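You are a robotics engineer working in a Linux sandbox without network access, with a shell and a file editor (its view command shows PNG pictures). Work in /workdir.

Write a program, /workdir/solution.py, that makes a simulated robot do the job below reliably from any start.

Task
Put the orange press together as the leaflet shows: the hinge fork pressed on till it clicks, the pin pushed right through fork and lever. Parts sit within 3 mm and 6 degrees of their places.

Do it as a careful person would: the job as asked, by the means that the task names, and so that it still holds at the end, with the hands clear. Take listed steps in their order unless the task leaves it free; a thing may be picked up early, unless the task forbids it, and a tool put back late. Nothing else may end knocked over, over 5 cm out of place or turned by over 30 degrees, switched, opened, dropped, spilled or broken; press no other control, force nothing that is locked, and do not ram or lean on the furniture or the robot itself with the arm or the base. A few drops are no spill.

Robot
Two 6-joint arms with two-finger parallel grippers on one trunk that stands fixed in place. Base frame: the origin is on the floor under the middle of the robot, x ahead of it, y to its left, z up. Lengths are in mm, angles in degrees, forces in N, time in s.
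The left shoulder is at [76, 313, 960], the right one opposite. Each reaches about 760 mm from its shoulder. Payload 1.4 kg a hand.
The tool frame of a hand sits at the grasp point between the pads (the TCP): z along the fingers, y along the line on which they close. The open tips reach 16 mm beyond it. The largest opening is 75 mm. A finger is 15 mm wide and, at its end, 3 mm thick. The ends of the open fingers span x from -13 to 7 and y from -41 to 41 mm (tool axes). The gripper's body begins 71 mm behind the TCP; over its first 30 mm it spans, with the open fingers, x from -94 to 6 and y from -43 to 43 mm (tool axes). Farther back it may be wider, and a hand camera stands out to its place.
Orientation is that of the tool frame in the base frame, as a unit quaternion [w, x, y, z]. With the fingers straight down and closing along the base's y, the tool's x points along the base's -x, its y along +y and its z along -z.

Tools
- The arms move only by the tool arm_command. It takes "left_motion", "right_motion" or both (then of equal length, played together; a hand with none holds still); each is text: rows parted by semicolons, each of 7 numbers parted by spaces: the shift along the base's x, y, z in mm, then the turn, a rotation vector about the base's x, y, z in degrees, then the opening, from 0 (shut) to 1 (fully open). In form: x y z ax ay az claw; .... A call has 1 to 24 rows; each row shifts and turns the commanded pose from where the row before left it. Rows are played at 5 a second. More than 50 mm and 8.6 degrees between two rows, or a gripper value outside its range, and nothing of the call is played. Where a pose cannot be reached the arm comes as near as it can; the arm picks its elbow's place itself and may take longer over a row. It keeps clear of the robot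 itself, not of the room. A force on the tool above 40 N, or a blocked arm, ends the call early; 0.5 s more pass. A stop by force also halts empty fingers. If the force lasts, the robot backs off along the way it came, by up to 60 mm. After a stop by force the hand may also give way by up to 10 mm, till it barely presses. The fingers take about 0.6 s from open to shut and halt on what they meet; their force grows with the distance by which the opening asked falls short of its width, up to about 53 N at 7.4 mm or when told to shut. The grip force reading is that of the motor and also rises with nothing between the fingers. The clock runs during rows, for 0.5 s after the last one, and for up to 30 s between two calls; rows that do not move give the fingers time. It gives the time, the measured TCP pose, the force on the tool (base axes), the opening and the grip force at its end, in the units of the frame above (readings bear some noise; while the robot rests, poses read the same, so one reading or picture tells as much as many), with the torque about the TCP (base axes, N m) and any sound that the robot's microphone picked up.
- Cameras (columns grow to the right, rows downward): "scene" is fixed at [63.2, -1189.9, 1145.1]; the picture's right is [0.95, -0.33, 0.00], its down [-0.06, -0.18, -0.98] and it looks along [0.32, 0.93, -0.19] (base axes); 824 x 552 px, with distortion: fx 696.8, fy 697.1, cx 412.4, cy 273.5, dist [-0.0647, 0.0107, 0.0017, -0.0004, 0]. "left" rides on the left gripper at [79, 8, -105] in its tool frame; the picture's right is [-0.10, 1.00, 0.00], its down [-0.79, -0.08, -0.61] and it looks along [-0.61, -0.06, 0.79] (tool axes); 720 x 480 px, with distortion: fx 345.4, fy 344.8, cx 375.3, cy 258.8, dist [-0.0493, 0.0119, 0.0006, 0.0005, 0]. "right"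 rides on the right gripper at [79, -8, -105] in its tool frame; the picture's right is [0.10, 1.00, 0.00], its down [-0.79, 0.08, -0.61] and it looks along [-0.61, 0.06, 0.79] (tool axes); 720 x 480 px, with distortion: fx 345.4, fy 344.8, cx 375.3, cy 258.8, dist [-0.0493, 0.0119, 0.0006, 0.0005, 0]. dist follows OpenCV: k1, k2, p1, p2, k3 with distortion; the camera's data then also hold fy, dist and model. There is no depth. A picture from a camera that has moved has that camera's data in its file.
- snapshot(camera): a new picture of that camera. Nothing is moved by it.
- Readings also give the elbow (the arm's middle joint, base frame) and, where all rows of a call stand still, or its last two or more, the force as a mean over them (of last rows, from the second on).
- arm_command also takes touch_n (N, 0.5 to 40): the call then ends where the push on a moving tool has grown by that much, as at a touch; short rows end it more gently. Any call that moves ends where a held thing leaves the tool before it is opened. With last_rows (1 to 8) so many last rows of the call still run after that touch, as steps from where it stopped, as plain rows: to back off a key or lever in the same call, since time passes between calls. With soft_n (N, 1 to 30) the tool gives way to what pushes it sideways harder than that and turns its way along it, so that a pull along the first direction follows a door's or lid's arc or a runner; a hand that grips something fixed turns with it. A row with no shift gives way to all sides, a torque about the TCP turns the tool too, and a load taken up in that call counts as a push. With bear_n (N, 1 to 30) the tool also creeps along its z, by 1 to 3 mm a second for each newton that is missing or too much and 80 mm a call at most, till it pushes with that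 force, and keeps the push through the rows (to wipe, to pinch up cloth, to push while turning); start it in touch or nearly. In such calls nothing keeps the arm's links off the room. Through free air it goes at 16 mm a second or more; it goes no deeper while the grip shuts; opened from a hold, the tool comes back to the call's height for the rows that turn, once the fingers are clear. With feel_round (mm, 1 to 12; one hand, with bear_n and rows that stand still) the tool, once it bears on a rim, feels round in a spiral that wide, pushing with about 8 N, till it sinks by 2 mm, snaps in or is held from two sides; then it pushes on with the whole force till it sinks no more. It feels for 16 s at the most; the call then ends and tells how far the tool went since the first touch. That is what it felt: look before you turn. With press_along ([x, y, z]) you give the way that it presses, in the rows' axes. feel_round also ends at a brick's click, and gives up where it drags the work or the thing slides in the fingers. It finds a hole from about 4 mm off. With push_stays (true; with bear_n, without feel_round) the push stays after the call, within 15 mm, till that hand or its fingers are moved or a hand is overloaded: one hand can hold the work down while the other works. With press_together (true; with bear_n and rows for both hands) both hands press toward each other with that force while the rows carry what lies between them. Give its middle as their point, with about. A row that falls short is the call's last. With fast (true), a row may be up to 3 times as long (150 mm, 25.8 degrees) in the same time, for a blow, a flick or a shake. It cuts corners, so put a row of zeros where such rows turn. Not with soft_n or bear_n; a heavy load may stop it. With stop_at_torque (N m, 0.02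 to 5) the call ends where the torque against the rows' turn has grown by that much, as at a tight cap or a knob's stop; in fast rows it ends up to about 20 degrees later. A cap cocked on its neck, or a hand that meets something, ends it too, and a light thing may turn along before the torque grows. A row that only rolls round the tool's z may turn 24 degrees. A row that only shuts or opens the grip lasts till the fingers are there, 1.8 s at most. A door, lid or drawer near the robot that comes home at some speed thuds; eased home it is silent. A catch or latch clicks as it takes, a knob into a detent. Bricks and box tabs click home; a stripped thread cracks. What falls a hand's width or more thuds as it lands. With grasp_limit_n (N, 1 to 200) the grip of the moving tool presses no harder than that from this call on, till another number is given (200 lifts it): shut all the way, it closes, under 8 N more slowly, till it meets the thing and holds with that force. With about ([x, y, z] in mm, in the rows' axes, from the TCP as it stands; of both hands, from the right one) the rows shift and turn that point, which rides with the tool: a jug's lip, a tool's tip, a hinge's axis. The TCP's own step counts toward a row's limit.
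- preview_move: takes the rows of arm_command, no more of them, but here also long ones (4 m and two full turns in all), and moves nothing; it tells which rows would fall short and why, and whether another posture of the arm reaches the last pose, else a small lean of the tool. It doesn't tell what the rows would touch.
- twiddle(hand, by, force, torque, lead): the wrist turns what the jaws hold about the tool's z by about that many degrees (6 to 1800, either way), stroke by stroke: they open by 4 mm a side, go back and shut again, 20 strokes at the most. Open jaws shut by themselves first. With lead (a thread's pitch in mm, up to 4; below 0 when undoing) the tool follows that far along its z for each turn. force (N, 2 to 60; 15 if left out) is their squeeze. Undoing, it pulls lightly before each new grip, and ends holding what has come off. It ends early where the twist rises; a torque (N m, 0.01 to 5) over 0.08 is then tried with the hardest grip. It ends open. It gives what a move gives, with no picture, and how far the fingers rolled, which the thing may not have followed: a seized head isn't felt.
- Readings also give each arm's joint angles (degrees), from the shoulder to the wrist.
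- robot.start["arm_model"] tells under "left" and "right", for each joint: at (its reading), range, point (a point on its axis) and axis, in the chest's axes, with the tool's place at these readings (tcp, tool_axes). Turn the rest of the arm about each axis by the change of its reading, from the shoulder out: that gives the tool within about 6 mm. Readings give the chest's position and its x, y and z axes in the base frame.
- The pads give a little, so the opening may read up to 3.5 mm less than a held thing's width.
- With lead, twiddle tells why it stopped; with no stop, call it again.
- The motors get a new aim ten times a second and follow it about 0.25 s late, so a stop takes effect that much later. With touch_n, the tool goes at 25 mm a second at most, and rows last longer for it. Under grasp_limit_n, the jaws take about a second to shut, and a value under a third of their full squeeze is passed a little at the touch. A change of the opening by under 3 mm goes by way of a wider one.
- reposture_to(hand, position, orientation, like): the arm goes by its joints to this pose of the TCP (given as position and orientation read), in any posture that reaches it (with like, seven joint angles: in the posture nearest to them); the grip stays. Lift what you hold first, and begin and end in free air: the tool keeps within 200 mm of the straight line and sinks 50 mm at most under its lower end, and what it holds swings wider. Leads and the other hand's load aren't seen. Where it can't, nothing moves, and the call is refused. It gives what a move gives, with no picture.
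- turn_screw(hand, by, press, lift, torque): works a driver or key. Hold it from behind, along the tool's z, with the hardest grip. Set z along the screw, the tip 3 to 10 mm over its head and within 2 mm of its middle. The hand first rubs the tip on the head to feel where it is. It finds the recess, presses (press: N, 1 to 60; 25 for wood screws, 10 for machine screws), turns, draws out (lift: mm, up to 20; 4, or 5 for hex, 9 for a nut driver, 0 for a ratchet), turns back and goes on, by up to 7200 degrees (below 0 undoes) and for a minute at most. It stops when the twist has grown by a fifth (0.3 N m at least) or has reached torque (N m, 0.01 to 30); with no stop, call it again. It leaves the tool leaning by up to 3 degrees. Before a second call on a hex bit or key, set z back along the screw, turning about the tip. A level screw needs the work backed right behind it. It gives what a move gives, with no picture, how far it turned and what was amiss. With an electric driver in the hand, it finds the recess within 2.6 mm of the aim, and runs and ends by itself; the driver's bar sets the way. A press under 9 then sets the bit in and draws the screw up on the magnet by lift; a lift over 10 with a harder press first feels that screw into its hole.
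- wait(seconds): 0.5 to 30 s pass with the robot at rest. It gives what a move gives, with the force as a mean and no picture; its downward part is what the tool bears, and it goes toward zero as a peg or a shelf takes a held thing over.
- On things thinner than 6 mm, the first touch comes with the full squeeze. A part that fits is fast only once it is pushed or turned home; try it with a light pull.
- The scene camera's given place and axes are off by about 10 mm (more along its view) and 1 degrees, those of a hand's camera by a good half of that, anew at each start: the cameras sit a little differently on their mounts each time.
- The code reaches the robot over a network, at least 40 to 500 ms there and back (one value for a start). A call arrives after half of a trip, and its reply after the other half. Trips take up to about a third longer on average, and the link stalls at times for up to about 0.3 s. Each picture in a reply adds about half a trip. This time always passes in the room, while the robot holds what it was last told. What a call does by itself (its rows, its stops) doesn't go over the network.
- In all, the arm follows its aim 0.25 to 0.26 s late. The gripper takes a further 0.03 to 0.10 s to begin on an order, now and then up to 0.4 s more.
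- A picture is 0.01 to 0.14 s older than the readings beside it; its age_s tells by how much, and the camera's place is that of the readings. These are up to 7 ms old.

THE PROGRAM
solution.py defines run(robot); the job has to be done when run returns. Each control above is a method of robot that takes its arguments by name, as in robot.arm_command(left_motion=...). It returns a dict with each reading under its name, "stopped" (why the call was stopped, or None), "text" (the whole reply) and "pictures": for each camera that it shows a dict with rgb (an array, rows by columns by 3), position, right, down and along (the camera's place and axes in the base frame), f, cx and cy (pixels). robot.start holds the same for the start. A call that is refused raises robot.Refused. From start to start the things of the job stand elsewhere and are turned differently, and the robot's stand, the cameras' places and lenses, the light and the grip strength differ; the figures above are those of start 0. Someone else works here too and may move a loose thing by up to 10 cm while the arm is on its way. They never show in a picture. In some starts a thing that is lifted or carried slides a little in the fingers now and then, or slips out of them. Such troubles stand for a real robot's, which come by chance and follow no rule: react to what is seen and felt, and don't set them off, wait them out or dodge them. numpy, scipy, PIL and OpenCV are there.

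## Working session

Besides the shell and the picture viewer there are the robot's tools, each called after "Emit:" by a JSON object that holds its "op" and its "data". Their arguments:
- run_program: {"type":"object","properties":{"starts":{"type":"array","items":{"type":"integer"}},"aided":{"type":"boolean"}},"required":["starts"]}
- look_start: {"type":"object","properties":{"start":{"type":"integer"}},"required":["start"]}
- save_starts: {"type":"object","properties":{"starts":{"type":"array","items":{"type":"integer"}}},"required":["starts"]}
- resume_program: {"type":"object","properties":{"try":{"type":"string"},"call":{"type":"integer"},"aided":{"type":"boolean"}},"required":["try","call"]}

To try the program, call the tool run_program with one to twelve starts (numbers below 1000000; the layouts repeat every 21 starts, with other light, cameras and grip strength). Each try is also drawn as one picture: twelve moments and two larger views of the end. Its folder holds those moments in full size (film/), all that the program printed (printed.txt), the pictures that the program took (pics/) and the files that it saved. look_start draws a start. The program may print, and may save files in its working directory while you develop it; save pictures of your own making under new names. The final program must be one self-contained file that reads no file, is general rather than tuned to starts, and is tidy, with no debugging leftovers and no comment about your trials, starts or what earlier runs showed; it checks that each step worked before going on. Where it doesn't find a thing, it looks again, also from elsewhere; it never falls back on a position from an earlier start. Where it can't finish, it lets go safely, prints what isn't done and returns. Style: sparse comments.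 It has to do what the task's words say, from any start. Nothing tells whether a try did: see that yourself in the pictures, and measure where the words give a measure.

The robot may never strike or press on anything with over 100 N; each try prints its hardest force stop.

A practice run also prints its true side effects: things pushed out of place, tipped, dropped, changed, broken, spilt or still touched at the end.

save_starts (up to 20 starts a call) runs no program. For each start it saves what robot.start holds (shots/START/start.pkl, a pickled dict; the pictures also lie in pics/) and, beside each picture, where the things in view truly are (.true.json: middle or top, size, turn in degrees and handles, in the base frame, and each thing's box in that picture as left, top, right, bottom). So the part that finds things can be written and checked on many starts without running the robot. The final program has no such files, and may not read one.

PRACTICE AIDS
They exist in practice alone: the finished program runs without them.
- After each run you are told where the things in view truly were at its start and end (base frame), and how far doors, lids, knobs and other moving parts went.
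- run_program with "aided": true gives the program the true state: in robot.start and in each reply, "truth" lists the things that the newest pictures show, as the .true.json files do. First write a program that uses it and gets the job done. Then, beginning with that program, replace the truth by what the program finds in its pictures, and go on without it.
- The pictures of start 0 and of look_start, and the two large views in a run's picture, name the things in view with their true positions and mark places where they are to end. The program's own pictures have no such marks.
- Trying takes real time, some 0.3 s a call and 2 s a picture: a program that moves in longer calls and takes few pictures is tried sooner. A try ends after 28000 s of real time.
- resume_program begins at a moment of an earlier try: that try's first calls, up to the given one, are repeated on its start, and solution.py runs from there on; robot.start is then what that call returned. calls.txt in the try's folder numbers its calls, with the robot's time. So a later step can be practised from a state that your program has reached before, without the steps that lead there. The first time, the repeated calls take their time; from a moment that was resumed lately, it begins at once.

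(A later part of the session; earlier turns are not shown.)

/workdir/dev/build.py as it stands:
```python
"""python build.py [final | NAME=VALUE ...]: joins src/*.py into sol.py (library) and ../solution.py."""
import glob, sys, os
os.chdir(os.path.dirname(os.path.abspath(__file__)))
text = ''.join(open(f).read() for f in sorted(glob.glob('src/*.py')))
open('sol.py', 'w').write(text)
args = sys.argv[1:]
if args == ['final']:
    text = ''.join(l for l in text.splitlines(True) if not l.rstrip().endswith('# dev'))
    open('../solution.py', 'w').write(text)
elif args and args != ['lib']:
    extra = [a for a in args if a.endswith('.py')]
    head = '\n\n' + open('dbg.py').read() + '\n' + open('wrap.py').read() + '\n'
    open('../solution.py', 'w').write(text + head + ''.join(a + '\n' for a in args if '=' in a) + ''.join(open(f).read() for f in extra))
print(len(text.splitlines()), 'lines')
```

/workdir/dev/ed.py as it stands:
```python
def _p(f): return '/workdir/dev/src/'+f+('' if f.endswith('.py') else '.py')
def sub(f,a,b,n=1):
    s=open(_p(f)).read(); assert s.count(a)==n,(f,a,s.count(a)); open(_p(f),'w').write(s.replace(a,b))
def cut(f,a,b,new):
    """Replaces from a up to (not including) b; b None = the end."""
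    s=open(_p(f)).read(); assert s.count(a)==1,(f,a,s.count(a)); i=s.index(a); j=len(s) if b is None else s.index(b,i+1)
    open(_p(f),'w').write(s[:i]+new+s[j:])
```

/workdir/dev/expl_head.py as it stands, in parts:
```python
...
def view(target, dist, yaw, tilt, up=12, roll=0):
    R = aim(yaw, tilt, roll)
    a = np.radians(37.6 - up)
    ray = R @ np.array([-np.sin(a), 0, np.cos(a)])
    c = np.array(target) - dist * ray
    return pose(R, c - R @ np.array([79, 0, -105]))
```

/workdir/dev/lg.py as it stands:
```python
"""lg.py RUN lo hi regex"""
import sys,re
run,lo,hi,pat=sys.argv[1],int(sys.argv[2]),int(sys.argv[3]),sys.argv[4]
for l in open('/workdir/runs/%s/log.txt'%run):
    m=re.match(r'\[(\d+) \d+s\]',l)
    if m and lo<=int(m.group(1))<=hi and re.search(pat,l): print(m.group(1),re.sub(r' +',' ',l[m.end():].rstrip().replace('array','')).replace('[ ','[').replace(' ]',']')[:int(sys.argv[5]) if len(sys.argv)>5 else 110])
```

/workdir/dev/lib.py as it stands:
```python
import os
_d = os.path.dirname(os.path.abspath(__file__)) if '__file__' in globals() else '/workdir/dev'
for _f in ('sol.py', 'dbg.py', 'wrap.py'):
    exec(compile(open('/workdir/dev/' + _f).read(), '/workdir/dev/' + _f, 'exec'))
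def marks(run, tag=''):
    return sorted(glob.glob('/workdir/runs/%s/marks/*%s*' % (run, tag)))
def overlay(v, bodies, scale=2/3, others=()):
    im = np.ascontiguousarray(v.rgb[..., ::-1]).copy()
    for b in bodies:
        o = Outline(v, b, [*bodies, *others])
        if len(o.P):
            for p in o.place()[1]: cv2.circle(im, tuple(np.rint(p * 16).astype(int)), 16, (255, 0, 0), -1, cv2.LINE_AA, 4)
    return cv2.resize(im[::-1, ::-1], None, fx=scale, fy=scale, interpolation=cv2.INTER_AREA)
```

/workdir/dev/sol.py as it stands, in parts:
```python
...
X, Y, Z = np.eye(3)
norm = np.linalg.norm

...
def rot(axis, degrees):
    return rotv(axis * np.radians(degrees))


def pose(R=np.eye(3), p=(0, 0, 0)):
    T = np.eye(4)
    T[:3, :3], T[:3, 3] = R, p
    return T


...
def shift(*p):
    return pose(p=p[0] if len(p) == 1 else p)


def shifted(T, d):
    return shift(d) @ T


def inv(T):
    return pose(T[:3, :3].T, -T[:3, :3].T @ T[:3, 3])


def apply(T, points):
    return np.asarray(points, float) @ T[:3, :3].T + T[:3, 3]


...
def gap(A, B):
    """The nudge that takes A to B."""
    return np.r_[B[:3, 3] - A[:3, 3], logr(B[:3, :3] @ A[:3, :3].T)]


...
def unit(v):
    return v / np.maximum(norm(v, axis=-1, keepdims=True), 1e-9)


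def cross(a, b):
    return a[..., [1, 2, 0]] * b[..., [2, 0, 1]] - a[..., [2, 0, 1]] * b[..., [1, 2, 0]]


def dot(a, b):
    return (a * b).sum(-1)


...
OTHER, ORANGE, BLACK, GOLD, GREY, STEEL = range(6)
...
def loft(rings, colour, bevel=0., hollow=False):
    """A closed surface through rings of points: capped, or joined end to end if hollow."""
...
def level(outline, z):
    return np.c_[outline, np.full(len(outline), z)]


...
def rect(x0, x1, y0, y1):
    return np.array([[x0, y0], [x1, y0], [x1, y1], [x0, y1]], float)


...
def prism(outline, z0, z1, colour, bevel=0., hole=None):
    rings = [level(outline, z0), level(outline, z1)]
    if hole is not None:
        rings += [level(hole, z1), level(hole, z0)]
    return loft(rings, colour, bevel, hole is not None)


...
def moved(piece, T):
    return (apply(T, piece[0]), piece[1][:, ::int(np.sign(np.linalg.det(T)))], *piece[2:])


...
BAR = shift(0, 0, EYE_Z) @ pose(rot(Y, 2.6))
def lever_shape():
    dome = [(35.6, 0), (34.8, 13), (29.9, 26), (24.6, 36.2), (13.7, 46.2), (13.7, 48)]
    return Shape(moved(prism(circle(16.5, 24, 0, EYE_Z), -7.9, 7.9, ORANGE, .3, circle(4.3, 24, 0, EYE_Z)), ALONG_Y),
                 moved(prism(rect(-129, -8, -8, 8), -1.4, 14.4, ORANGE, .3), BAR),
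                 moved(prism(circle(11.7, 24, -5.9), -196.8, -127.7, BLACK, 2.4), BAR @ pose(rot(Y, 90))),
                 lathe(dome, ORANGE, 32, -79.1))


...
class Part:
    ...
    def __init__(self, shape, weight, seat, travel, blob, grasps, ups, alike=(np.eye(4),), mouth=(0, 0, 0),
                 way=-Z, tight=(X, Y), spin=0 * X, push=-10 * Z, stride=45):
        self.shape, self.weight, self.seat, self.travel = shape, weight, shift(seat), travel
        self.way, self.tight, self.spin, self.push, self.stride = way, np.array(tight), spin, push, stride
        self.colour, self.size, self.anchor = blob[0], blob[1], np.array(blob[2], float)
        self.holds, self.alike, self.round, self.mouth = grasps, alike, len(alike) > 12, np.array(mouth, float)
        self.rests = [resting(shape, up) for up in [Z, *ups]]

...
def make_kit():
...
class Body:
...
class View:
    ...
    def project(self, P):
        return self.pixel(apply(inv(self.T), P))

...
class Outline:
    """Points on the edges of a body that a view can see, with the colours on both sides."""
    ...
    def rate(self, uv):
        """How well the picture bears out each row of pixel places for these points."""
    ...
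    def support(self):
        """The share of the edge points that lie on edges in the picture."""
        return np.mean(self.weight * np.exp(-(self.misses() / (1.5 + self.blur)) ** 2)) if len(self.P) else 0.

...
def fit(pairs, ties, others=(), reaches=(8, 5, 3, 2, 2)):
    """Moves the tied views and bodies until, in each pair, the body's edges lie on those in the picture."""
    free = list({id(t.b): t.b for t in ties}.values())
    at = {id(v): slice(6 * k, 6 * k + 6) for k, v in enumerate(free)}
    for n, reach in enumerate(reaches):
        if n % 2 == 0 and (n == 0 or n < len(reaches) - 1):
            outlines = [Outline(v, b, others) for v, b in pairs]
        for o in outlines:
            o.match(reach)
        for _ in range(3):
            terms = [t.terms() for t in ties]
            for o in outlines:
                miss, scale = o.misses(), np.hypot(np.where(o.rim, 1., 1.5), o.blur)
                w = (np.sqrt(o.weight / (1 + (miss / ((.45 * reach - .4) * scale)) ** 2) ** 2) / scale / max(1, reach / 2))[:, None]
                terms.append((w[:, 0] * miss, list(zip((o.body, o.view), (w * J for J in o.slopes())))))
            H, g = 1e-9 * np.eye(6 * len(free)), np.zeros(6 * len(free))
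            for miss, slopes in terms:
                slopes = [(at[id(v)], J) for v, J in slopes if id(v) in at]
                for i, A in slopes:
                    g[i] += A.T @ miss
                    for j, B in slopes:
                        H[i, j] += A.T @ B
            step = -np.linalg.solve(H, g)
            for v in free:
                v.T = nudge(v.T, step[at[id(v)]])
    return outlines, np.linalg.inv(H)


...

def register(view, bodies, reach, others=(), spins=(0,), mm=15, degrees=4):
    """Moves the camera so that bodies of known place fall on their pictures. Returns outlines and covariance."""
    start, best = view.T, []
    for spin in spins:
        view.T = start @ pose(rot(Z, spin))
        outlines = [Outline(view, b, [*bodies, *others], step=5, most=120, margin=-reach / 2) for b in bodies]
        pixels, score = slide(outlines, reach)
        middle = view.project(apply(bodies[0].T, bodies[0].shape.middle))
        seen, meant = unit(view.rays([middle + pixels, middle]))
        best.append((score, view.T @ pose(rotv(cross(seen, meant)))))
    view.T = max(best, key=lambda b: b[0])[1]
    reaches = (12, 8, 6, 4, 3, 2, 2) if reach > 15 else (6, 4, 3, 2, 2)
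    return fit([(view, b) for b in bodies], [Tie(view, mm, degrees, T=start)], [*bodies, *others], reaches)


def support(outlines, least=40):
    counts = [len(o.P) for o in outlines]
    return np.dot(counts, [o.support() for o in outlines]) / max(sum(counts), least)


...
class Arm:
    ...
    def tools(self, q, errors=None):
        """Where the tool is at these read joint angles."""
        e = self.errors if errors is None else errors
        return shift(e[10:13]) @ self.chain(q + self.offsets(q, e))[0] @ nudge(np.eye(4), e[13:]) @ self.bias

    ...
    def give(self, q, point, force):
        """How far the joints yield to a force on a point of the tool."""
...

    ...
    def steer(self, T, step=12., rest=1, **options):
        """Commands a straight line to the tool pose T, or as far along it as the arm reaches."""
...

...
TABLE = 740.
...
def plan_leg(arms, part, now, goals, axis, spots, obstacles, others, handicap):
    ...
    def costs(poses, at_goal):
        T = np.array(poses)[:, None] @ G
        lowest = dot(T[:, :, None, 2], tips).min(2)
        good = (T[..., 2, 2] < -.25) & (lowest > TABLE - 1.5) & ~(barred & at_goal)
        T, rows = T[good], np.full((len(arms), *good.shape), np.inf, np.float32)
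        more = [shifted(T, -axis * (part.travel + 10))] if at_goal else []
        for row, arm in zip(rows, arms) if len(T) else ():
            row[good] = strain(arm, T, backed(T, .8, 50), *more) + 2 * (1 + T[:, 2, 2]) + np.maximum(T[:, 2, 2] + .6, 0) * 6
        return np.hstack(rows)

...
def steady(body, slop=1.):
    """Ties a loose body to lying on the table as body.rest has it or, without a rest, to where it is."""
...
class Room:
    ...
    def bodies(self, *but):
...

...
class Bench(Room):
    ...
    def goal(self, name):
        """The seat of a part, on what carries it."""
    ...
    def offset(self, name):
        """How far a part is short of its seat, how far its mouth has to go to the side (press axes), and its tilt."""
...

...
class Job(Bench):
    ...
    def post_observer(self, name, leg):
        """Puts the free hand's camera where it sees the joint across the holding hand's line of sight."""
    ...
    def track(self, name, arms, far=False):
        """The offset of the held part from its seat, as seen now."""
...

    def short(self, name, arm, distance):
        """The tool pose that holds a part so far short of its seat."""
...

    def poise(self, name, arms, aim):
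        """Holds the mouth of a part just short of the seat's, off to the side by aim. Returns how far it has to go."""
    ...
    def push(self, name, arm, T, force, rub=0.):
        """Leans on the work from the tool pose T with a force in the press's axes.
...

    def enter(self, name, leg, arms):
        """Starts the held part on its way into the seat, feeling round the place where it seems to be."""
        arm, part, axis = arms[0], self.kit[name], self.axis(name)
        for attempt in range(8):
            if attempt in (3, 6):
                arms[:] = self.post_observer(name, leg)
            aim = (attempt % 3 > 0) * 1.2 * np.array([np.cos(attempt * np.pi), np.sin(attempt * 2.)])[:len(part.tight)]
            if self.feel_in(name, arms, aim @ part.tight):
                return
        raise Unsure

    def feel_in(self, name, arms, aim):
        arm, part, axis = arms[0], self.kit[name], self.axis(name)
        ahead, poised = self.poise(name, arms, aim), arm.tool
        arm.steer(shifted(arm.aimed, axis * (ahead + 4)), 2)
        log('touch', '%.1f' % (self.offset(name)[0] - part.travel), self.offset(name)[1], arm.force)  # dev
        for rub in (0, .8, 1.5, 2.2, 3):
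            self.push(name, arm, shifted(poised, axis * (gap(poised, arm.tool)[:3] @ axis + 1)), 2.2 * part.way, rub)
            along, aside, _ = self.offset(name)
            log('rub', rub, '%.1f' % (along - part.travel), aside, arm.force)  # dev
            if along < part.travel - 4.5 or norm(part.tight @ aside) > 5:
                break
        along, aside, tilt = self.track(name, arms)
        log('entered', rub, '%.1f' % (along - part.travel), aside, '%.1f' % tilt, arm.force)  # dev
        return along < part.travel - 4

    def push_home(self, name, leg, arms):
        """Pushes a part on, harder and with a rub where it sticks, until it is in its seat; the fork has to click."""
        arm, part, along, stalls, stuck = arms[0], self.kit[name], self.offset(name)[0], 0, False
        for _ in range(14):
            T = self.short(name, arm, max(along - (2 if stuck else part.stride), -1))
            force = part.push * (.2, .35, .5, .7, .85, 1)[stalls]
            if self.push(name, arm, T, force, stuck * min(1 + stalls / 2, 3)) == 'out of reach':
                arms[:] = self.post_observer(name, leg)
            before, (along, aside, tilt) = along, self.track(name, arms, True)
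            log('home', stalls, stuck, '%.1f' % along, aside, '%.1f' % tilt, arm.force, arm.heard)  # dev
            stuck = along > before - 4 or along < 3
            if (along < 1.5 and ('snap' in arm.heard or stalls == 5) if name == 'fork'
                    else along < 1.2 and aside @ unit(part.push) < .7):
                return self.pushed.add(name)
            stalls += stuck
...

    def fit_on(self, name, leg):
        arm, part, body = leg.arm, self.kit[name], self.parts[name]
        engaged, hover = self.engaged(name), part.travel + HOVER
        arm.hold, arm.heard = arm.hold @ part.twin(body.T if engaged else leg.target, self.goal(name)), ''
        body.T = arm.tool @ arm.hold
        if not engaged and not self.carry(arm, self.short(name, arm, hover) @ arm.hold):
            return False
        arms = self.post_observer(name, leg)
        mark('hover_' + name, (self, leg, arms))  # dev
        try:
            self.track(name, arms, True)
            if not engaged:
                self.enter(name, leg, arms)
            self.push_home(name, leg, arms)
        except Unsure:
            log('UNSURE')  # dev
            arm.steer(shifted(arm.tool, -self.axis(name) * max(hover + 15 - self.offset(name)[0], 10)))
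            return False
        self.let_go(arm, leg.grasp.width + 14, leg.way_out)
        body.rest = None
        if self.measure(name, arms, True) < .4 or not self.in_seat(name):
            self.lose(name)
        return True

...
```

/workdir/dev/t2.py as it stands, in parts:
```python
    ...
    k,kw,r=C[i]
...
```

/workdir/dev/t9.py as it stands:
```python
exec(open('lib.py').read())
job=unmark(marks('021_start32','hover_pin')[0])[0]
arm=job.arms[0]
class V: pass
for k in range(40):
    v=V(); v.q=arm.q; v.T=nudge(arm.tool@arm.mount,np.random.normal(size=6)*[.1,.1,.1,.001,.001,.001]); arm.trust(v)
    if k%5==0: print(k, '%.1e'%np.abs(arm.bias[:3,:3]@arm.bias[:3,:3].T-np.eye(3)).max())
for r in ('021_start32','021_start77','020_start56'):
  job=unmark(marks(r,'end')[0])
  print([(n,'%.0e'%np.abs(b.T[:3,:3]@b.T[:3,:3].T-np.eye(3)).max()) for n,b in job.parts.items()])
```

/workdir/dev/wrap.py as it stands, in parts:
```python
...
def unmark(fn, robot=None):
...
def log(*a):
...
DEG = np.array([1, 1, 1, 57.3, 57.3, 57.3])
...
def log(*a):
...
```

```bash
cd /workdir/dev; cat > p1.py <<'E'
from ed import *
sub('a_geo', """def inv(T):
    return pose(T[:3, :3].T, -T[:3, :3].T @ T[:3, 3])


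""", "")
sub('a_geo', "norm = np.linalg.norm", "norm, inv = np.linalg.norm, np.linalg.inv")
E
python p1.py; sed -i 's/np.linalg.inv(/inv(/g' src/*.py; python build.py lib; python t9.py | head -8; awk '/leg lever/{p=1} p' /workdir/runs/021_start77/log.txt | grep -v "measure\|poised\|\] rub\|touch" | sed -E 's/^\[([0-9]+) [0-9]+s\]/\1/' | cut -c1-120 | tail -42; ls /workdir/runs/021_start77/shots | tail -12
```

```text
1987 lines
0 3.3e-16
5 4.4e-16
10 9.3e-16
15 1.3e-15
20 2.0e-15
25 2.4e-15
30 4.2e-15
35 6.2e-15
309 take miss [ 1.7  0.5 -1.1 -0.3  0.2  0. ]
310 gripped 22.8 54.7
312 feel 0.58 [ 0.6 -0.3  0.3 -0.  -0.1 -0.6]
312 feel 0.55 [ 0.7 -0.3 -0.  -0.1  0.  -0.5]
312 feel 0.50 [ 0.7  0.1  2.5 -0.5  3.2 -0.4]
312 feel 0.57 [ 0.7 -0.4  1.2 -0.4  1.9 -0.1]
316 feel 0.66 [ 0.4 -0.1 -0.1 -1.1  2.1  0.6]
337 entered 2.2 -7.5 [-2.  1.  0.] 2.4 [-5.9  1.2 -4.1]
337 TRIAL lever 1.5 [1.5] True
349 entered 0 -10.4 [-0.9  1.8  0. ] 0.5 [ 0.2 -0.3 -2.3]
349 TRIAL lever 2.5 [-2.5] True
366 entered 1.5 -4.0 [-1.1  1.5  0. ] 1.6 [ 1.2  1.  -3.4]
385 entered 1.5 -7.4 [-1.   1.8  0. ] 1.0 [-2.3  0.3 -3. ]
389 feel 0.62 [-0.1  0.1  0.5 -0.6  0.4 -0.1]
391 home 0 False 16.0 [-2.   1.7  0. ] 3.0 [1.5 1.6 1.7] 
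395 feel 0.49 [-3.6 -0.1 -0.9 -0.1 -0.8 -0.9]
395 feel 0.54 [-2.3  0.3  2.5  0.3  4.5  0.1]
395 feel 0.57 [-3.1  0.1 -0.9  0.1  1.3 -0.1]
395 feel 0.32 [0.8 0.6 1.8 0.4 8.2 2.6]
398 home 0 False 13.4 [-4.6  0.6  0. ] 4.6 [1.1 2.7 0.3] 
401 home 1 True 15.5 [-4.8  0.5  0. ] 2.6 [ 1.5  1.6 -0.9] 
404 home 2 True 16.3 [-6.5  0.2  0. ] 2.4 [1.1 2.7 0.8] 
407 home 3 True 17.6 [-9.1  0.3  0. ] 3.9 [2.8 2.6 1.1] 
410 home 4 True 18.8 [-11.1   0.5   0. ] 4.5 [ 2.   2.6 -0.6] 
414 feel 0.57 [-0.2  0.3  0.4  0.5 -0.3 -0.6]
414 feel 0.57 [-0.3  0.2  0.8  0.6 -0.3 -0.7]
414 feel 0.26 [-0.8 -0.2  2.7 -1.6 -1.1 -1.9]
414 feel 0.21 [-0.3 -0.4 -1.  -1.1 -5.9 -4.8]
417 home 5 True 16.6 [-13.1   0.    0. ] 2.7 [2.1 2.8 3.1] 
426 on press lever 0.30 [-2.1 -1.8  2.8 -2.4  1.6 -2.4]
426 on press lever 0.33 [-0.5 -0.6 11.7 -0.7  0.6 -1.2]
426 on press lever 0.31 [-1.3 -1.5 16.1 -1.1 -0.  -1.1]
426 on press lever 0.46 [-9.3 -9.4 11.1 -2.4  1.  -2.4]
428 seek lever 0.34 (array([ 369.9, -449.5,  770.6]), array([-0., -0., -1.]))
430 seek lever 0.32 (array([ 502.5, -335. ,  770.6]), array([-0.1,  0. , -1. ]))
433 seek lever 0.24 (array([385.1,  14.7, 775.1]), array([-0.,  0.,  1.]))
435 seek lever 0.31 (array([ 242.6, -488.3,  775.3]), array([-0., -0.,  1.]))
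437 seek lever 0.36 (array([ 660.5, -104.5,  762.1]), array([-0. ,  0.9, -0.5]))
439 seek lever 0.02 (array([ 262.1, -305.5,  770.6]), array([-0.1,  0. , -1. ]))
441 seek lever 0.00 None
443 seek lever 0.24 (array([417.8, -79.6, 762.2]), array([-0. ,  0.8, -0.5]))
445 seek lever 0.19 (array([451.1, -58.2, 762.2]), array([-0. ,  0.8, -0.5]))
394_measure.jpg
395_feel.jpg
398_measure.jpg
401_measure.jpg
404_measure.jpg
407_measure.jpg
410_measure.jpg
413_measure.jpg
414_feel.jpg
417_measure.jpg
422_measure.jpg
426_press.jpg
```

```bash
cd /workdir/dev; python - <<'E'
import cv2,numpy as np
a=[cv2.imread(f'/workdir/runs/021_start77/shots/{n}.jpg') for n in ('385_measure','398_measure','417_measure')]
b=[cv2.imread(f'/workdir/runs/021_start77/shots/{n}.jpg') for n in ('391_measure','422_measure','426_press')]
print([x.shape for x in a+b])
cv2.imwrite('/tmp/a.png',np.hstack([np.vstack(a),np.vstack(b)]))
E
grep "leg lever" /workdir/runs/021_start77/log.txt; python lg.py 021_start77 385 423 measure 200 | cut -c1-200
```

```text
[(400, 800, 3), (400, 800, 3), (400, 800, 3), (400, 800, 3), (400, 800, 3), (400, 800, 3)]
[299 610s] leg lever right hops 1 cost 3.4 grasp [-138.7    1.7   62.5] [ 0.  -1.   0.3] [-0.5 -0.2 -0.8] 0.0 0.0
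385  measure 0.00/0 0.00/0 0.00/0 0.70/6 0.00/0 0.00/0 0.67/137 0.96/53 0.85/17 0.94/24 0.97/49 0.85/4 0.91/85 0.82/205 [-0.6 1.3 0.2] [0.3 -0.4 -0.2]
388  measure 0.00/0 0.00/0 0.00/0 0.31/18 0.28/2 0.00/0 0.60/139 0.98/52 0.83/17 0.95/24 0.95/45 0.00/0 0.92/61 0.35/182 [-1.7 -1.1 1.6] [0.1 0.5 -0.1]
391  measure 0.00/0 0.00/0 0.00/0 0.34/18 0.00/0 0.00/0 0.65/144 0.98/52 0.86/18 0.94/23 0.97/45 0.00/0 0.91/78 0.83/189 [1.7 0.6 -0.6] [-0.2 -0.6 -0.2]
394  measure 0.00/0 0.00/0 0.00/0 0.80/25 0.62/9 0.00/0 0.27/146 0.96/53 0.85/18 0.92/25 0.95/40 0.00/0 0.97/43 0.29/178 [-1.9 -2.7 0.2] [0.4 0.9 0.2]
398  measure 0.00/0 0.00/0 0.00/0 0.97/22 0.98/4 0.00/0 0.52/144 0.98/53 0.85/18 0.94/24 0.95/39 0.00/0 0.91/76 0.72/185 [0.5 -1.2 -1.6] [-0.1 -0.7 -0.]
401  measure 0.00/0 0.00/0 0.00/0 0.96/7 0.00/0 0.00/0 0.53/140 0.97/50 0.86/18 0.94/23 0.97/45 0.00/0 0.92/78 0.82/188 [0.2 0.7 0.5] [-0.3 -1. -0.3]
404  measure 0.00/0 0.00/0 0.00/0 0.98/7 0.00/0 0.00/0 0.57/138 0.98/51 0.84/18 0.95/24 0.97/43 0.00/0 0.90/76 0.81/189 [-0.6 0.5 0.8] [-0.3 -0.8 -0.2]
407  measure 0.00/0 0.00/0 0.00/0 0.98/9 0.00/0 0.00/0 0.56/138 0.96/52 0.83/18 0.95/22 0.98/42 0.00/0 0.87/75 0.80/192 [-0.2 0.3 0.7] [-0.2 -0.5 -0.5]
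410  measure 0.00/0 0.00/0 0.00/0 0.74/8 0.00/0 0.00/0 0.55/135 0.98/51 0.85/17 0.94/19 0.98/36 0.00/0 0.85/70 0.78/189 [-0.3 0.5 0.4] [-1.2 1.4 -2.8]
413  measure 0.00/0 0.00/0 0.00/0 0.99/3 0.00/0 0.00/0 0.57/136 0.01/27 0.04/7 0.05/13 0.45/25 0.00/0 0.02/78 0.16/150 [0.2 -0.7 0.4] [0.4 -0.4 0.3]
417  measure 0.00/0 0.00/0 0.00/0 0.98/2 0.00/0 0.00/0 0.55/139 0.01/27 0.05/7 0.08/14 0.42/25 0.00/0 0.02/77 0.19/155 [-0. -0. 0.1] [0.1 -0.3 0.5]
422  measure 0.00/0 0.00/0 0.00/0 0.00/0 0.00/0 0.00/0 0.14/102 0.01/25 0.07/8 0.01/13 0.47/22 0.00/0 0.02/77 0.16/190 [-0.1 0.2 -0.] [0.3 -0.2 0.1]
```

View /tmp/a.png

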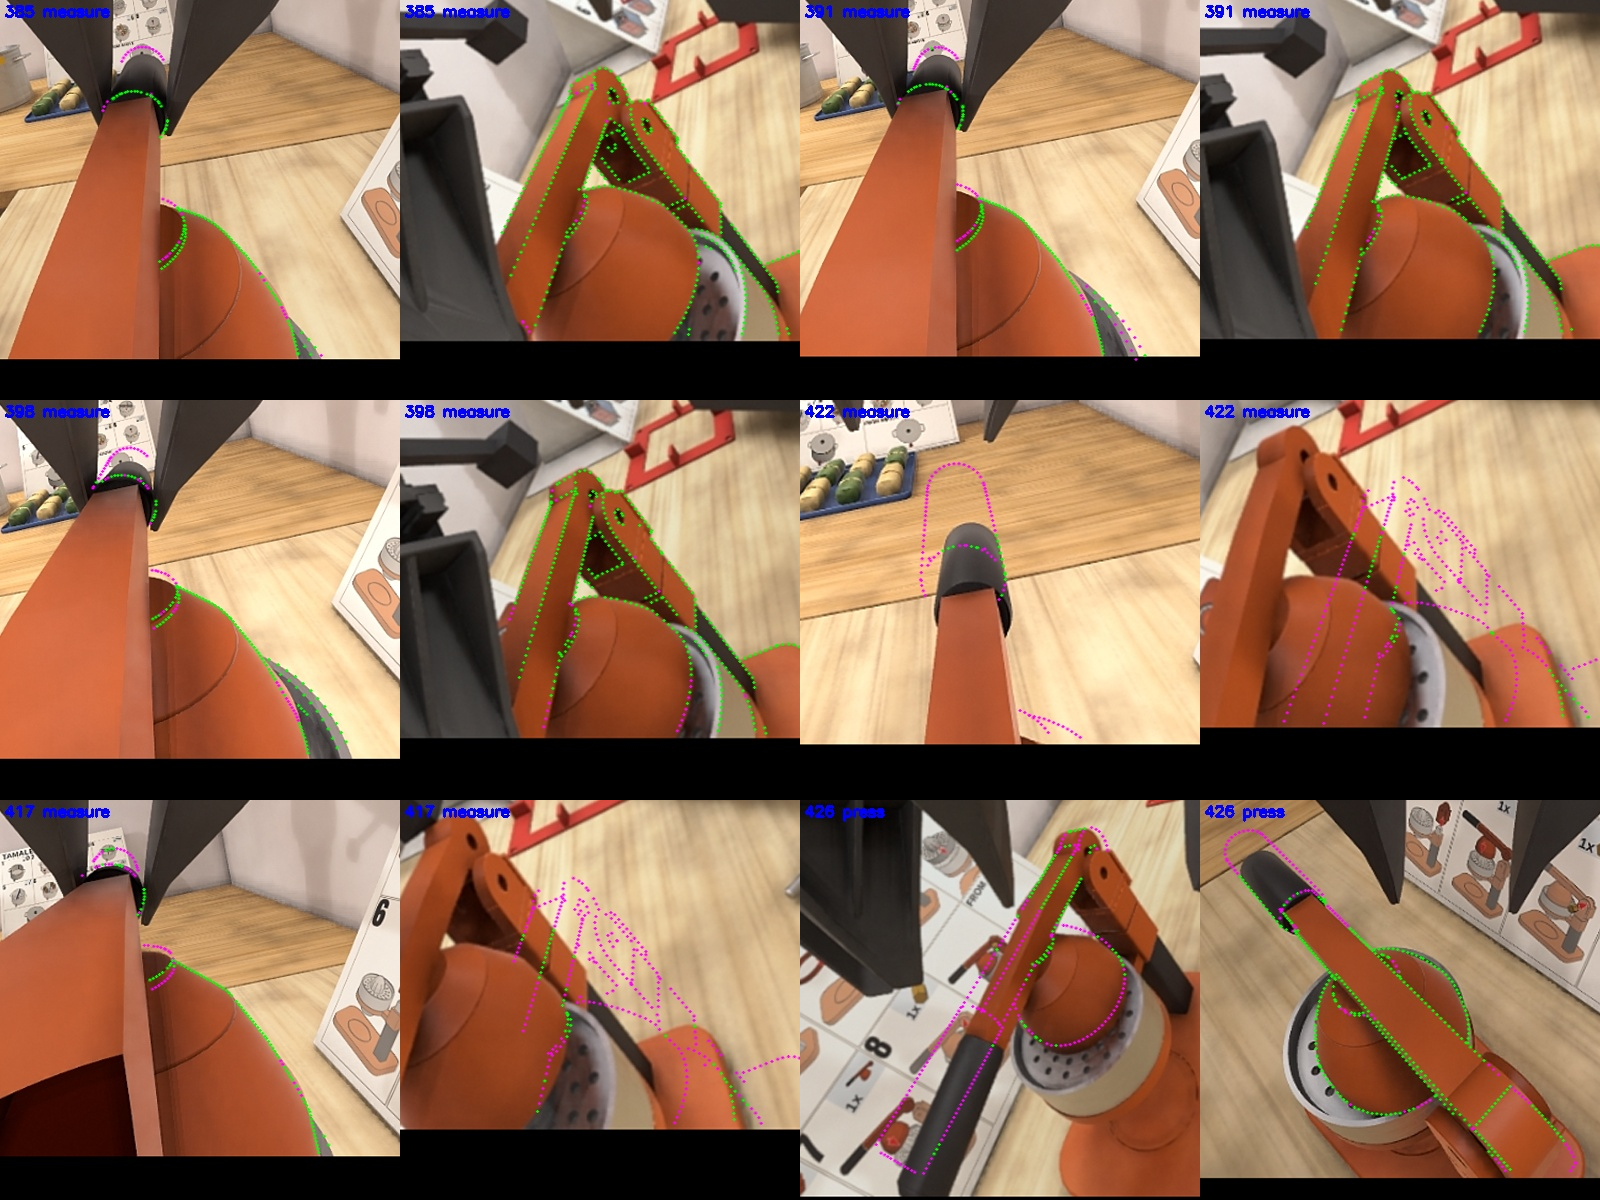

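```bash
cd /workdir/dev; python t2.py 021_start67 96 102 | cut -c1-260; ls /workdir/runs/021_start67/pics | tail -8; cat src/b_mesh.py
```

```text
97 arm_command right 2 [-1.  -1.4 -3.4 -0.   0.2  0.1] [680.9, -146.3, 759.9] [14.5, 73.1, 0.0, 45.9, 20.1, 92.1, -1.0] [-1.2, -0.9, 0.4] right joints allow a turn about the tool's z of: [120.0, -120.0]
99 arm_command right 4 [0. 0. 0. 0. 0. 0.] [681.1, -145.2, 760.1] [14.4, 73.2, 0.0, 45.7, 20.3, 91.4, -1.2] [-1.1, 0.2, -0.2] right joints allow a turn about the tool's z of: [120.0, -120.0]
100 arm_command right 7 [-0.8 -0.2 44.9 -0.   0.  -0. ] [672.5, -147.6, 786.5] [14.5, 70.0, 0.0, 45.0, 26.4, 91.5, -1.1] [0.5, 0.8, -0.9] right joints allow a turn about the tool's z of: [120.0, -120.0]
101 reposture_to right 1  [671.6, -147.5, 783.4] [14.4, 70.0, 0.0, 45.5, 26.0, 91.4, -1.1] [2.5, 1.0, 0.4] stopped (right hand): the held thing left the tool; the commanded pose is now the measured one
102 arm_command right 22 [-106.  -105.4  101.1   27.    20.   -59.1] [566.1, -251.9, 884.2] [1.3, 41.0, 0.0, 72.5, 44.6, 89.5, 53.3] [1.1, 1.1, 0.0] right joints allow a turn about the tool's z of: [60.0, -180.0]
116_left.json
116_left.png
120_right.json
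120_right.png
124_right.json
124_right.png
130_right.json
130_right.png


# ---------------------------------------------------------------- meshes

OTHER, ORANGE, BLACK, GOLD, GREY, STEEL = range(6)
PAINTED = (ORANGE, BLACK, GOLD, GREY)


def loft(rings, colour, bevel=0., hollow=False):
    """A closed surface through rings of points: capped, or joined end to end if hollow."""
    rings = np.array(rings, float)
    k, n = rings.shape[:2]
    i, j = [g.ravel() for g in np.mgrid[:k - 1 + hollow, :n]]
    a, b, c, d = i * n + j, i * n + (j + 1) % n, (i + 1) % k * n + (j + 1) % n, (i + 1) % k * n + j
    faces = [np.c_[a, b, c], np.c_[a, c, d]]
    if not hollow:
        j = np.arange(1, n - 1)
        faces += [np.c_[0 * j, j + 1, j], np.c_[0 * j, j, j + 1] + (k - 1) * n]
    V, F = rings.reshape(-1, 3), np.vstack(faces)
    return V, F if np.linalg.det(V[F]).sum() > 0 else F[:, ::-1], colour, bevel


def level(outline, z):
    return np.c_[outline, np.full(len(outline), z)]


def circle(r, n=40, x=0., y=0.):
    a = np.arange(n) * 2 * np.pi / n
    return np.c_[x + r * np.cos(a), y + r * np.sin(a)]


def rect(x0, x1, y0, y1):
    return np.array([[x0, y0], [x1, y0], [x1, y1], [x0, y1]], float)


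def square(side):
    return rect(-side / 2, side / 2, -side / 2, side / 2)


def rounded(corners, radii, n=6):
    out = []
    for a, b, c, r in zip(np.roll(corners, 1, 0), corners, np.roll(corners, -1, 0), radii):
        u, v = unit(b - a), unit(c - b)
        m, k = np.array([u[1], -u[0]]), np.array([v[1], -v[0]])
        t = np.arctan2(m[1], m[0]) + np.linspace(0, np.arccos(u @ v), n)
        out.append(b - r * (m + k) / (1 + m @ k) + r * np.c_[np.cos(t), np.sin(t)])
    return np.vstack(out)


def prism(outline, z0, z1, colour, bevel=0., hole=None):
    rings = [level(outline, z0), level(outline, z1)]
    if hole is not None:
        rings += [level(hole, z1), level(hole, z0)]
    return loft(rings, colour, bevel, hole is not None)


def lathe(profile, colour, n=40, x=0., bevel=0., hollow=False):
    return loft([level(circle(r, n, x), z) for r, z in profile], colour, bevel, hollow)


def moved(piece, T):
    return (apply(T, piece[0]), piece[1][:, ::int(np.sign(np.linalg.det(T)))], *piece[2:])


class Shape:
    def __init__(self, *pieces):
        first = np.cumsum([0] + [len(p[0]) for p in pieces])
        self.V = np.vstack([p[0] for p in pieces])
        self.F = np.vstack([p[1] + o for p, o in zip(pieces, first)])
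        self.colour, bevel = [np.concatenate([np.full(len(p[1]), p[k]) for p in pieces]) for k in (2, 3)]
        a, b, c = self.V[self.F].transpose(1, 0, 2)
        self.area = norm(cross(b - a, c - a), axis=1) / 2
        self.N = unit(cross(b - a, c - a))
        self.level = dot(self.N, a)
        ends = np.stack([self.F, np.roll(self.F, -1, 1)], -1).reshape(-1, 2)
        pairs = np.argsort(ends.min(1) * len(self.V) + ends.max(1), kind='stable').reshape(-1, 2)
        bend = dot(self.N[pairs[:, 0] // 3], self.N[pairs[:, 1] // 3])
        pairs, bend = pairs[bend < .9999], bend[bend < .9999]
        self.E, self.sides = ends[pairs[:, 0]], pairs // 3
        self.along = unit(self.V[self.E[:, 1]] - self.V[self.E[:, 0]])
        self.convex = dot(cross(*self.N[self.sides].transpose(1, 0, 2)), self.along) > 0
        self.crease = bend < .75
        self.bevel = bevel[self.sides[:, 0]] * (self.crease & self.convex)
        self.middle = (self.V.min(0) + self.V.max(0)) / 2
        self.radius = norm(self.V - self.middle, axis=1).max()

    @lru_cache(maxsize=None)
    def cloud(self, step):
        """Surface points about step apart."""
        rng = np.random.default_rng(0)
        n = int(8 * self.area.sum() / step ** 2)
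        tri = self.V[self.F[rng.choice(len(self.F), n, p=self.area / self.area.sum())]]
        P = np.vstack([self.V, (tri * rng.dirichlet([1, 1, 1], n)[..., None]).sum(1)])
        P = P[np.argsort(-norm(P - self.middle, axis=1))]
        return P[np.unique(np.floor(P / step), axis=0, return_index=True)[1]]
```

```bash
cd /workdir/dev; cat > p1.py <<'E'
from ed import *
sub('f_plan', """        T = np.array(poses)[:, None] @ G
        lowest = dot(T[:, :, None, 2], tips).min(2)
        good = (T[..., 2, 2] < -.25) & (lowest > TABLE - 1.5) & ~(barred & at_goal)
""", """        T = np.array(poses)[:, None] @ G
        ground = np.array([[min(apply(P, part.shape.V)[:, 2].min(), TABLE)] for P in poses])
        good = (T[..., 2, 2] < -.25) & (dot(T[:, :, None, 2], tips).min(2) > ground - 1.5) & ~(barred & at_goal)
""")
sub('c_kit', "moved(prism(rect(-129, -8, -8, 8), -1.4, 14.4, ORANGE, .3), BAR),", "moved(loft([level(rect(-14.4, 1.4, -8, 8), x) for x in np.linspace(-129, -8, 5)], ORANGE, .3), lengthwise),")
sub('c_kit', "BLACK, 2.4), BAR @ pose(rot(Y, 90))),", "BLACK, 2.4), lengthwise),")
sub('c_kit', "(13.7, 46.2), (13.7, 48)]\n", "(13.7, 46.2), (13.7, 48)]\n    lengthwise = BAR @ pose(rot(Y, 90))\n")
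sub('c_kit', "stride=45", "stride=22")
sub('c_kit', "        self.colour, self.size", "        self.stop = unit(push - way * (push @ way))\n        self.colour, self.size")
sub('d_vision', "def register(view,", '''def roam(body, views, others, mm, degrees, seed=0):
    """Moves a body to the pose near its own that the views bear out best, by random trials that narrow down."""
    rng = np.random.default_rng(seed)
    for scale in (1, .5, .25):
        outlines = [Outline(v, body, others, step=5, most=70) for v in views]
        middle = apply(body.T, body.shape.middle)
        d = scale * rng.normal(size=(2500, 6)) * np.repeat([mm, np.radians(degrees)], 3) * rng.uniform(0, 1, (2500, 1)) ** .3
        R = Rotation.from_rotvec(d[:, 3:]).as_matrix()
        score = sum(o.rate(o.view.project((apply(body.T, o.P) - middle) @ R.transpose(0, 2, 1) + middle + d[:, None, :3]))
                    for o in outlines if len(o.P))
        k = np.argmax(score)
        body.T = pose(R[k], middle + d[k, :3]) @ shift(-middle) @ body.T


def register(view,''')
cut('j_job', "    def enter(self", "    def fit_on", '''    def enter(self, name, leg, arms):
        """Starts the held part on its way into the seat, trying round the place where it seems to be."""
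        arm, part = arms[0], self.kit[name]
        for attempt in range(9):
            if attempt in (3, 6):
                arms[:] = self.post_observer(name, leg)
            # The soft arm skids on what it misses, so it aims where the skid leads across the opening.
            mouth, q = apply(arm.hold, part.mouth), arm.q
            yielded = apply(arm.tools(q + arm.give(q, mouth, self.axis(name)))[0], mouth) - apply(arm.tool, mouth)
            yielded = yielded @ self.goal(name)[:3, :3]
            skid = part.tight.T @ part.tight @ yielded / (yielded @ part.way)
            across = cross(part.way, unit(skid)) if len(part.tight) > 1 else part.tight[0]
            aim = unit(skid) * min(1.6 * norm(skid), 1.3) + (0, 1.1, -1.1)[attempt % 3] * across - 1.5 * part.stop
            log('skid', skid, aim)  # dev
            if self.feel_in(name, arms, aim):
                return
        raise Unsure

    def feel_in(self, name, arms, aim):
        arm, part, axis = arms[0], self.kit[name], self.axis(name)
        ahead, poised = self.poise(name, arms, aim), arm.tool
        arm.steer(shifted(arm.aimed, axis * (ahead + 5)), 2)
        log('touch', '%.1f' % (self.offset(name)[0] - part.travel), self.offset(name)[1], arm.force)  # dev
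        for rub in (0, .8, 1.5, 2.2, 3):
            self.push(name, arm, shifted(poised, axis * (gap(poised, arm.tool)[:3] @ axis + 1)), 2.2 * part.way, rub)
            along, aside, _ = self.offset(name)
            log('rub', rub, '%.1f' % (along - part.travel), aside, arm.force)  # dev
            if along < part.travel - 5 or norm(part.tight @ aside) > 5:
                break
        along, aside, tilt = self.track(name, arms)
        log('entered', rub, '%.1f' % (along - part.travel), aside, '%.1f' % tilt, arm.force)  # dev
        return along < part.travel - 4

    def slide_in(self, name, arm):
        """Moves an entered part on for as long as it goes freely, keeping it off its side stop."""
        part, before, along = self.kit[name], np.inf, self.offset(name)[0]
        while 3 < along < before - 4:
            T = self.short(name, arm, max(along - part.stride, -1))
            self.push(name, arm, shifted(T, self.goal(name)[:3, :3] @ part.stop * -1.5), 0 * Z)
            before, along = along, self.offset(name)[0]
            log('slid %.1f' % along, self.offset(name)[1], arm.force)  # dev
        return along

    def push_home(self, name, leg, arms):
        """Pushes a part on, harder and with a rub where it sticks, until it is in its seat; the fork has to click."""
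        arm, part, along, before = arms[0], self.kit[name], self.offset(name)[0], np.inf
        for k, share_of_force in enumerate((.2, .35, .5, .65, .8, 1, 1)):
            before = self.slide_in(name, arm) if along < before - 1.5 else along
            force = share_of_force * (part.push if before < 3 else norm(part.push) * part.way)
            rub = min(1 + k / 2, 3) * (before > 3 or k > 1)
            if self.push(name, arm, self.short(name, arm, max(before - 2, -1)), force, rub) == 'out of reach':
                arms[:] = self.post_observer(name, leg)
            along, aside, tilt = self.track(name, arms, True)
            log('home', k, rub, '%.1f' % along, aside, '%.1f' % tilt, arm.force, arm.heard)  # dev
            if before < 3 and along < 1.4 and aside @ part.stop < .8 and (name != 'fork' or 'snap' in arm.heard):
                break
        if along < (1.5 if name == 'fork' else 3):
            self.pushed.add(name)
        elif along > max(part.travel - 14, 5):
            if name == 'pin':
                self.pushed.discard('lever')
                self.seated.remove('lever')
            raise Unsure

''')
E
python p1.py; python build.py lib; cat > t9.py <<'E'
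exec(open('lib.py').read())
job,views,place=unmark(marks('021_start77','seek_lever')[0])
print(len(views)); views=views[:2]
job.kit=make_kit(); part=job.kit['lever']; others=job.bodies(); goal=job.goal('lever'); ims=[]
for T in (goal,shifted(goal,10*Z),job.last_seen['lever']):
  for seed in range(3):
    body=Body(part.shape,T,None); t=time.time()
    roam(body,views,others,7,4,seed); t=time.time()-t
    outlines,_=fit([(v,body) for v in views],[steady(body,.5)],others,(8,5,3,2,2))
    print('%.2f'%support(outlines),gap(np.eye(4),inv(goal)@body.T)*DEG,apply(body.T,part.shape.middle),'%.1fs'%t)
  ims.append(np.hstack([overlay(v,[body],others=others) for v in views]))
cv2.imwrite('/tmp/a.png',np.vstack(ims))
E
python t9.py
```

```text
2016 lines
3
0.76 [11.8 -0.5 16.9  0.6 -9.5 -3. ] [ 446.5 -151.2  899.8] 0.7s
0.77 [11.8 -0.5 17.   0.6 -9.5 -3. ] [ 446.5 -151.2  899.8] 0.3s
0.76 [11.8 -0.5 16.9  0.6 -9.5 -3. ] [ 446.5 -151.2  899.8] 0.3s
0.62 [11.4 -0.4 15.9 -0.4 -9.1 -2.6] [ 446.7 -151.   899.4] 0.3s
0.76 [11.5 -0.5 17.2  0.6 -9.7 -3. ] [ 446.7 -151.   899.8] 0.2s
0.77 [11.7 -0.4 16.7  0.5 -9.4 -2.9] [ 446.5 -151.2  899.8] 0.3s
0.77 [11.8 -0.5 16.9  0.6 -9.5 -3. ] [ 446.5 -151.2  899.8] 0.3s
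0.77 [11.7 -0.5 16.8  0.6 -9.5 -3. ] [ 446.5 -151.2  899.8] 0.3s
0.76 [11.8 -0.5 16.9  0.6 -9.5 -3. ] [ 446.5 -151.2  899.8] 0.3s
```

```bash
cd /workdir/dev && ls && wc -l src/* && cat build.py
```

```text
a_geo.py
adopt.py
b_mesh.py
brief.py
build.py
c_vision.py
crops.py
dbg.py
e1.py
e2.py
e3.py
e4.py
ed.py
expl_head.py
kin.py
lg.py
lib.py
old
p1.py
p2.py
partfit.py
partfit2.py
pm.py
refit.py
refit_shapes.py
res.py
sag.py
sh.py
shapefit.py
sol.py
src
st.py
t1.py
t2.py
t3.py
t4.py
t5.py
t6.py
t7.py
t8.py
t9.py
tfind.py
tplan.py
wrap.py
x1.py
x2.py
x3.py
x4.py
x5.py
x6.py
    99 src/a_geo.py
    95 src/b_mesh.py
   212 src/c_kit.py
   331 src/d_vision.py
   294 src/e_arm.py
   196 src/f_plan.py
   105 src/g_find.py
   148 src/h_room.py
   270 src/i_parts.py
   266 src/j_job.py
  2016 total
"""python build.py [final | NAME=VALUE ...]: joins src/*.py into sol.py (library) and ../solution.py."""
import glob, sys, os
os.chdir(os.path.dirname(os.path.abspath(__file__)))
text = ''.join(open(f).read() for f in sorted(glob.glob('src/*.py')))
open('sol.py', 'w').write(text)
args = sys.argv[1:]
if args == ['final']:
    text = ''.join(l for l in text.splitlines(True) if not l.rstrip().endswith('# dev'))
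    open('../solution.py', 'w').write(text)
elif args and args != ['lib']:
    extra = [a for a in args if a.endswith('.py')]
    head = '\n\n' + open('dbg.py').read() + '\n' + open('wrap.py').read() + '\n'
    open('../solution.py', 'w').write(text + head + ''.join(a + '\n' for a in args if '=' in a) + ''.join(open(f).read() for f in extra))
print(len(text.splitlines()), 'lines')
```

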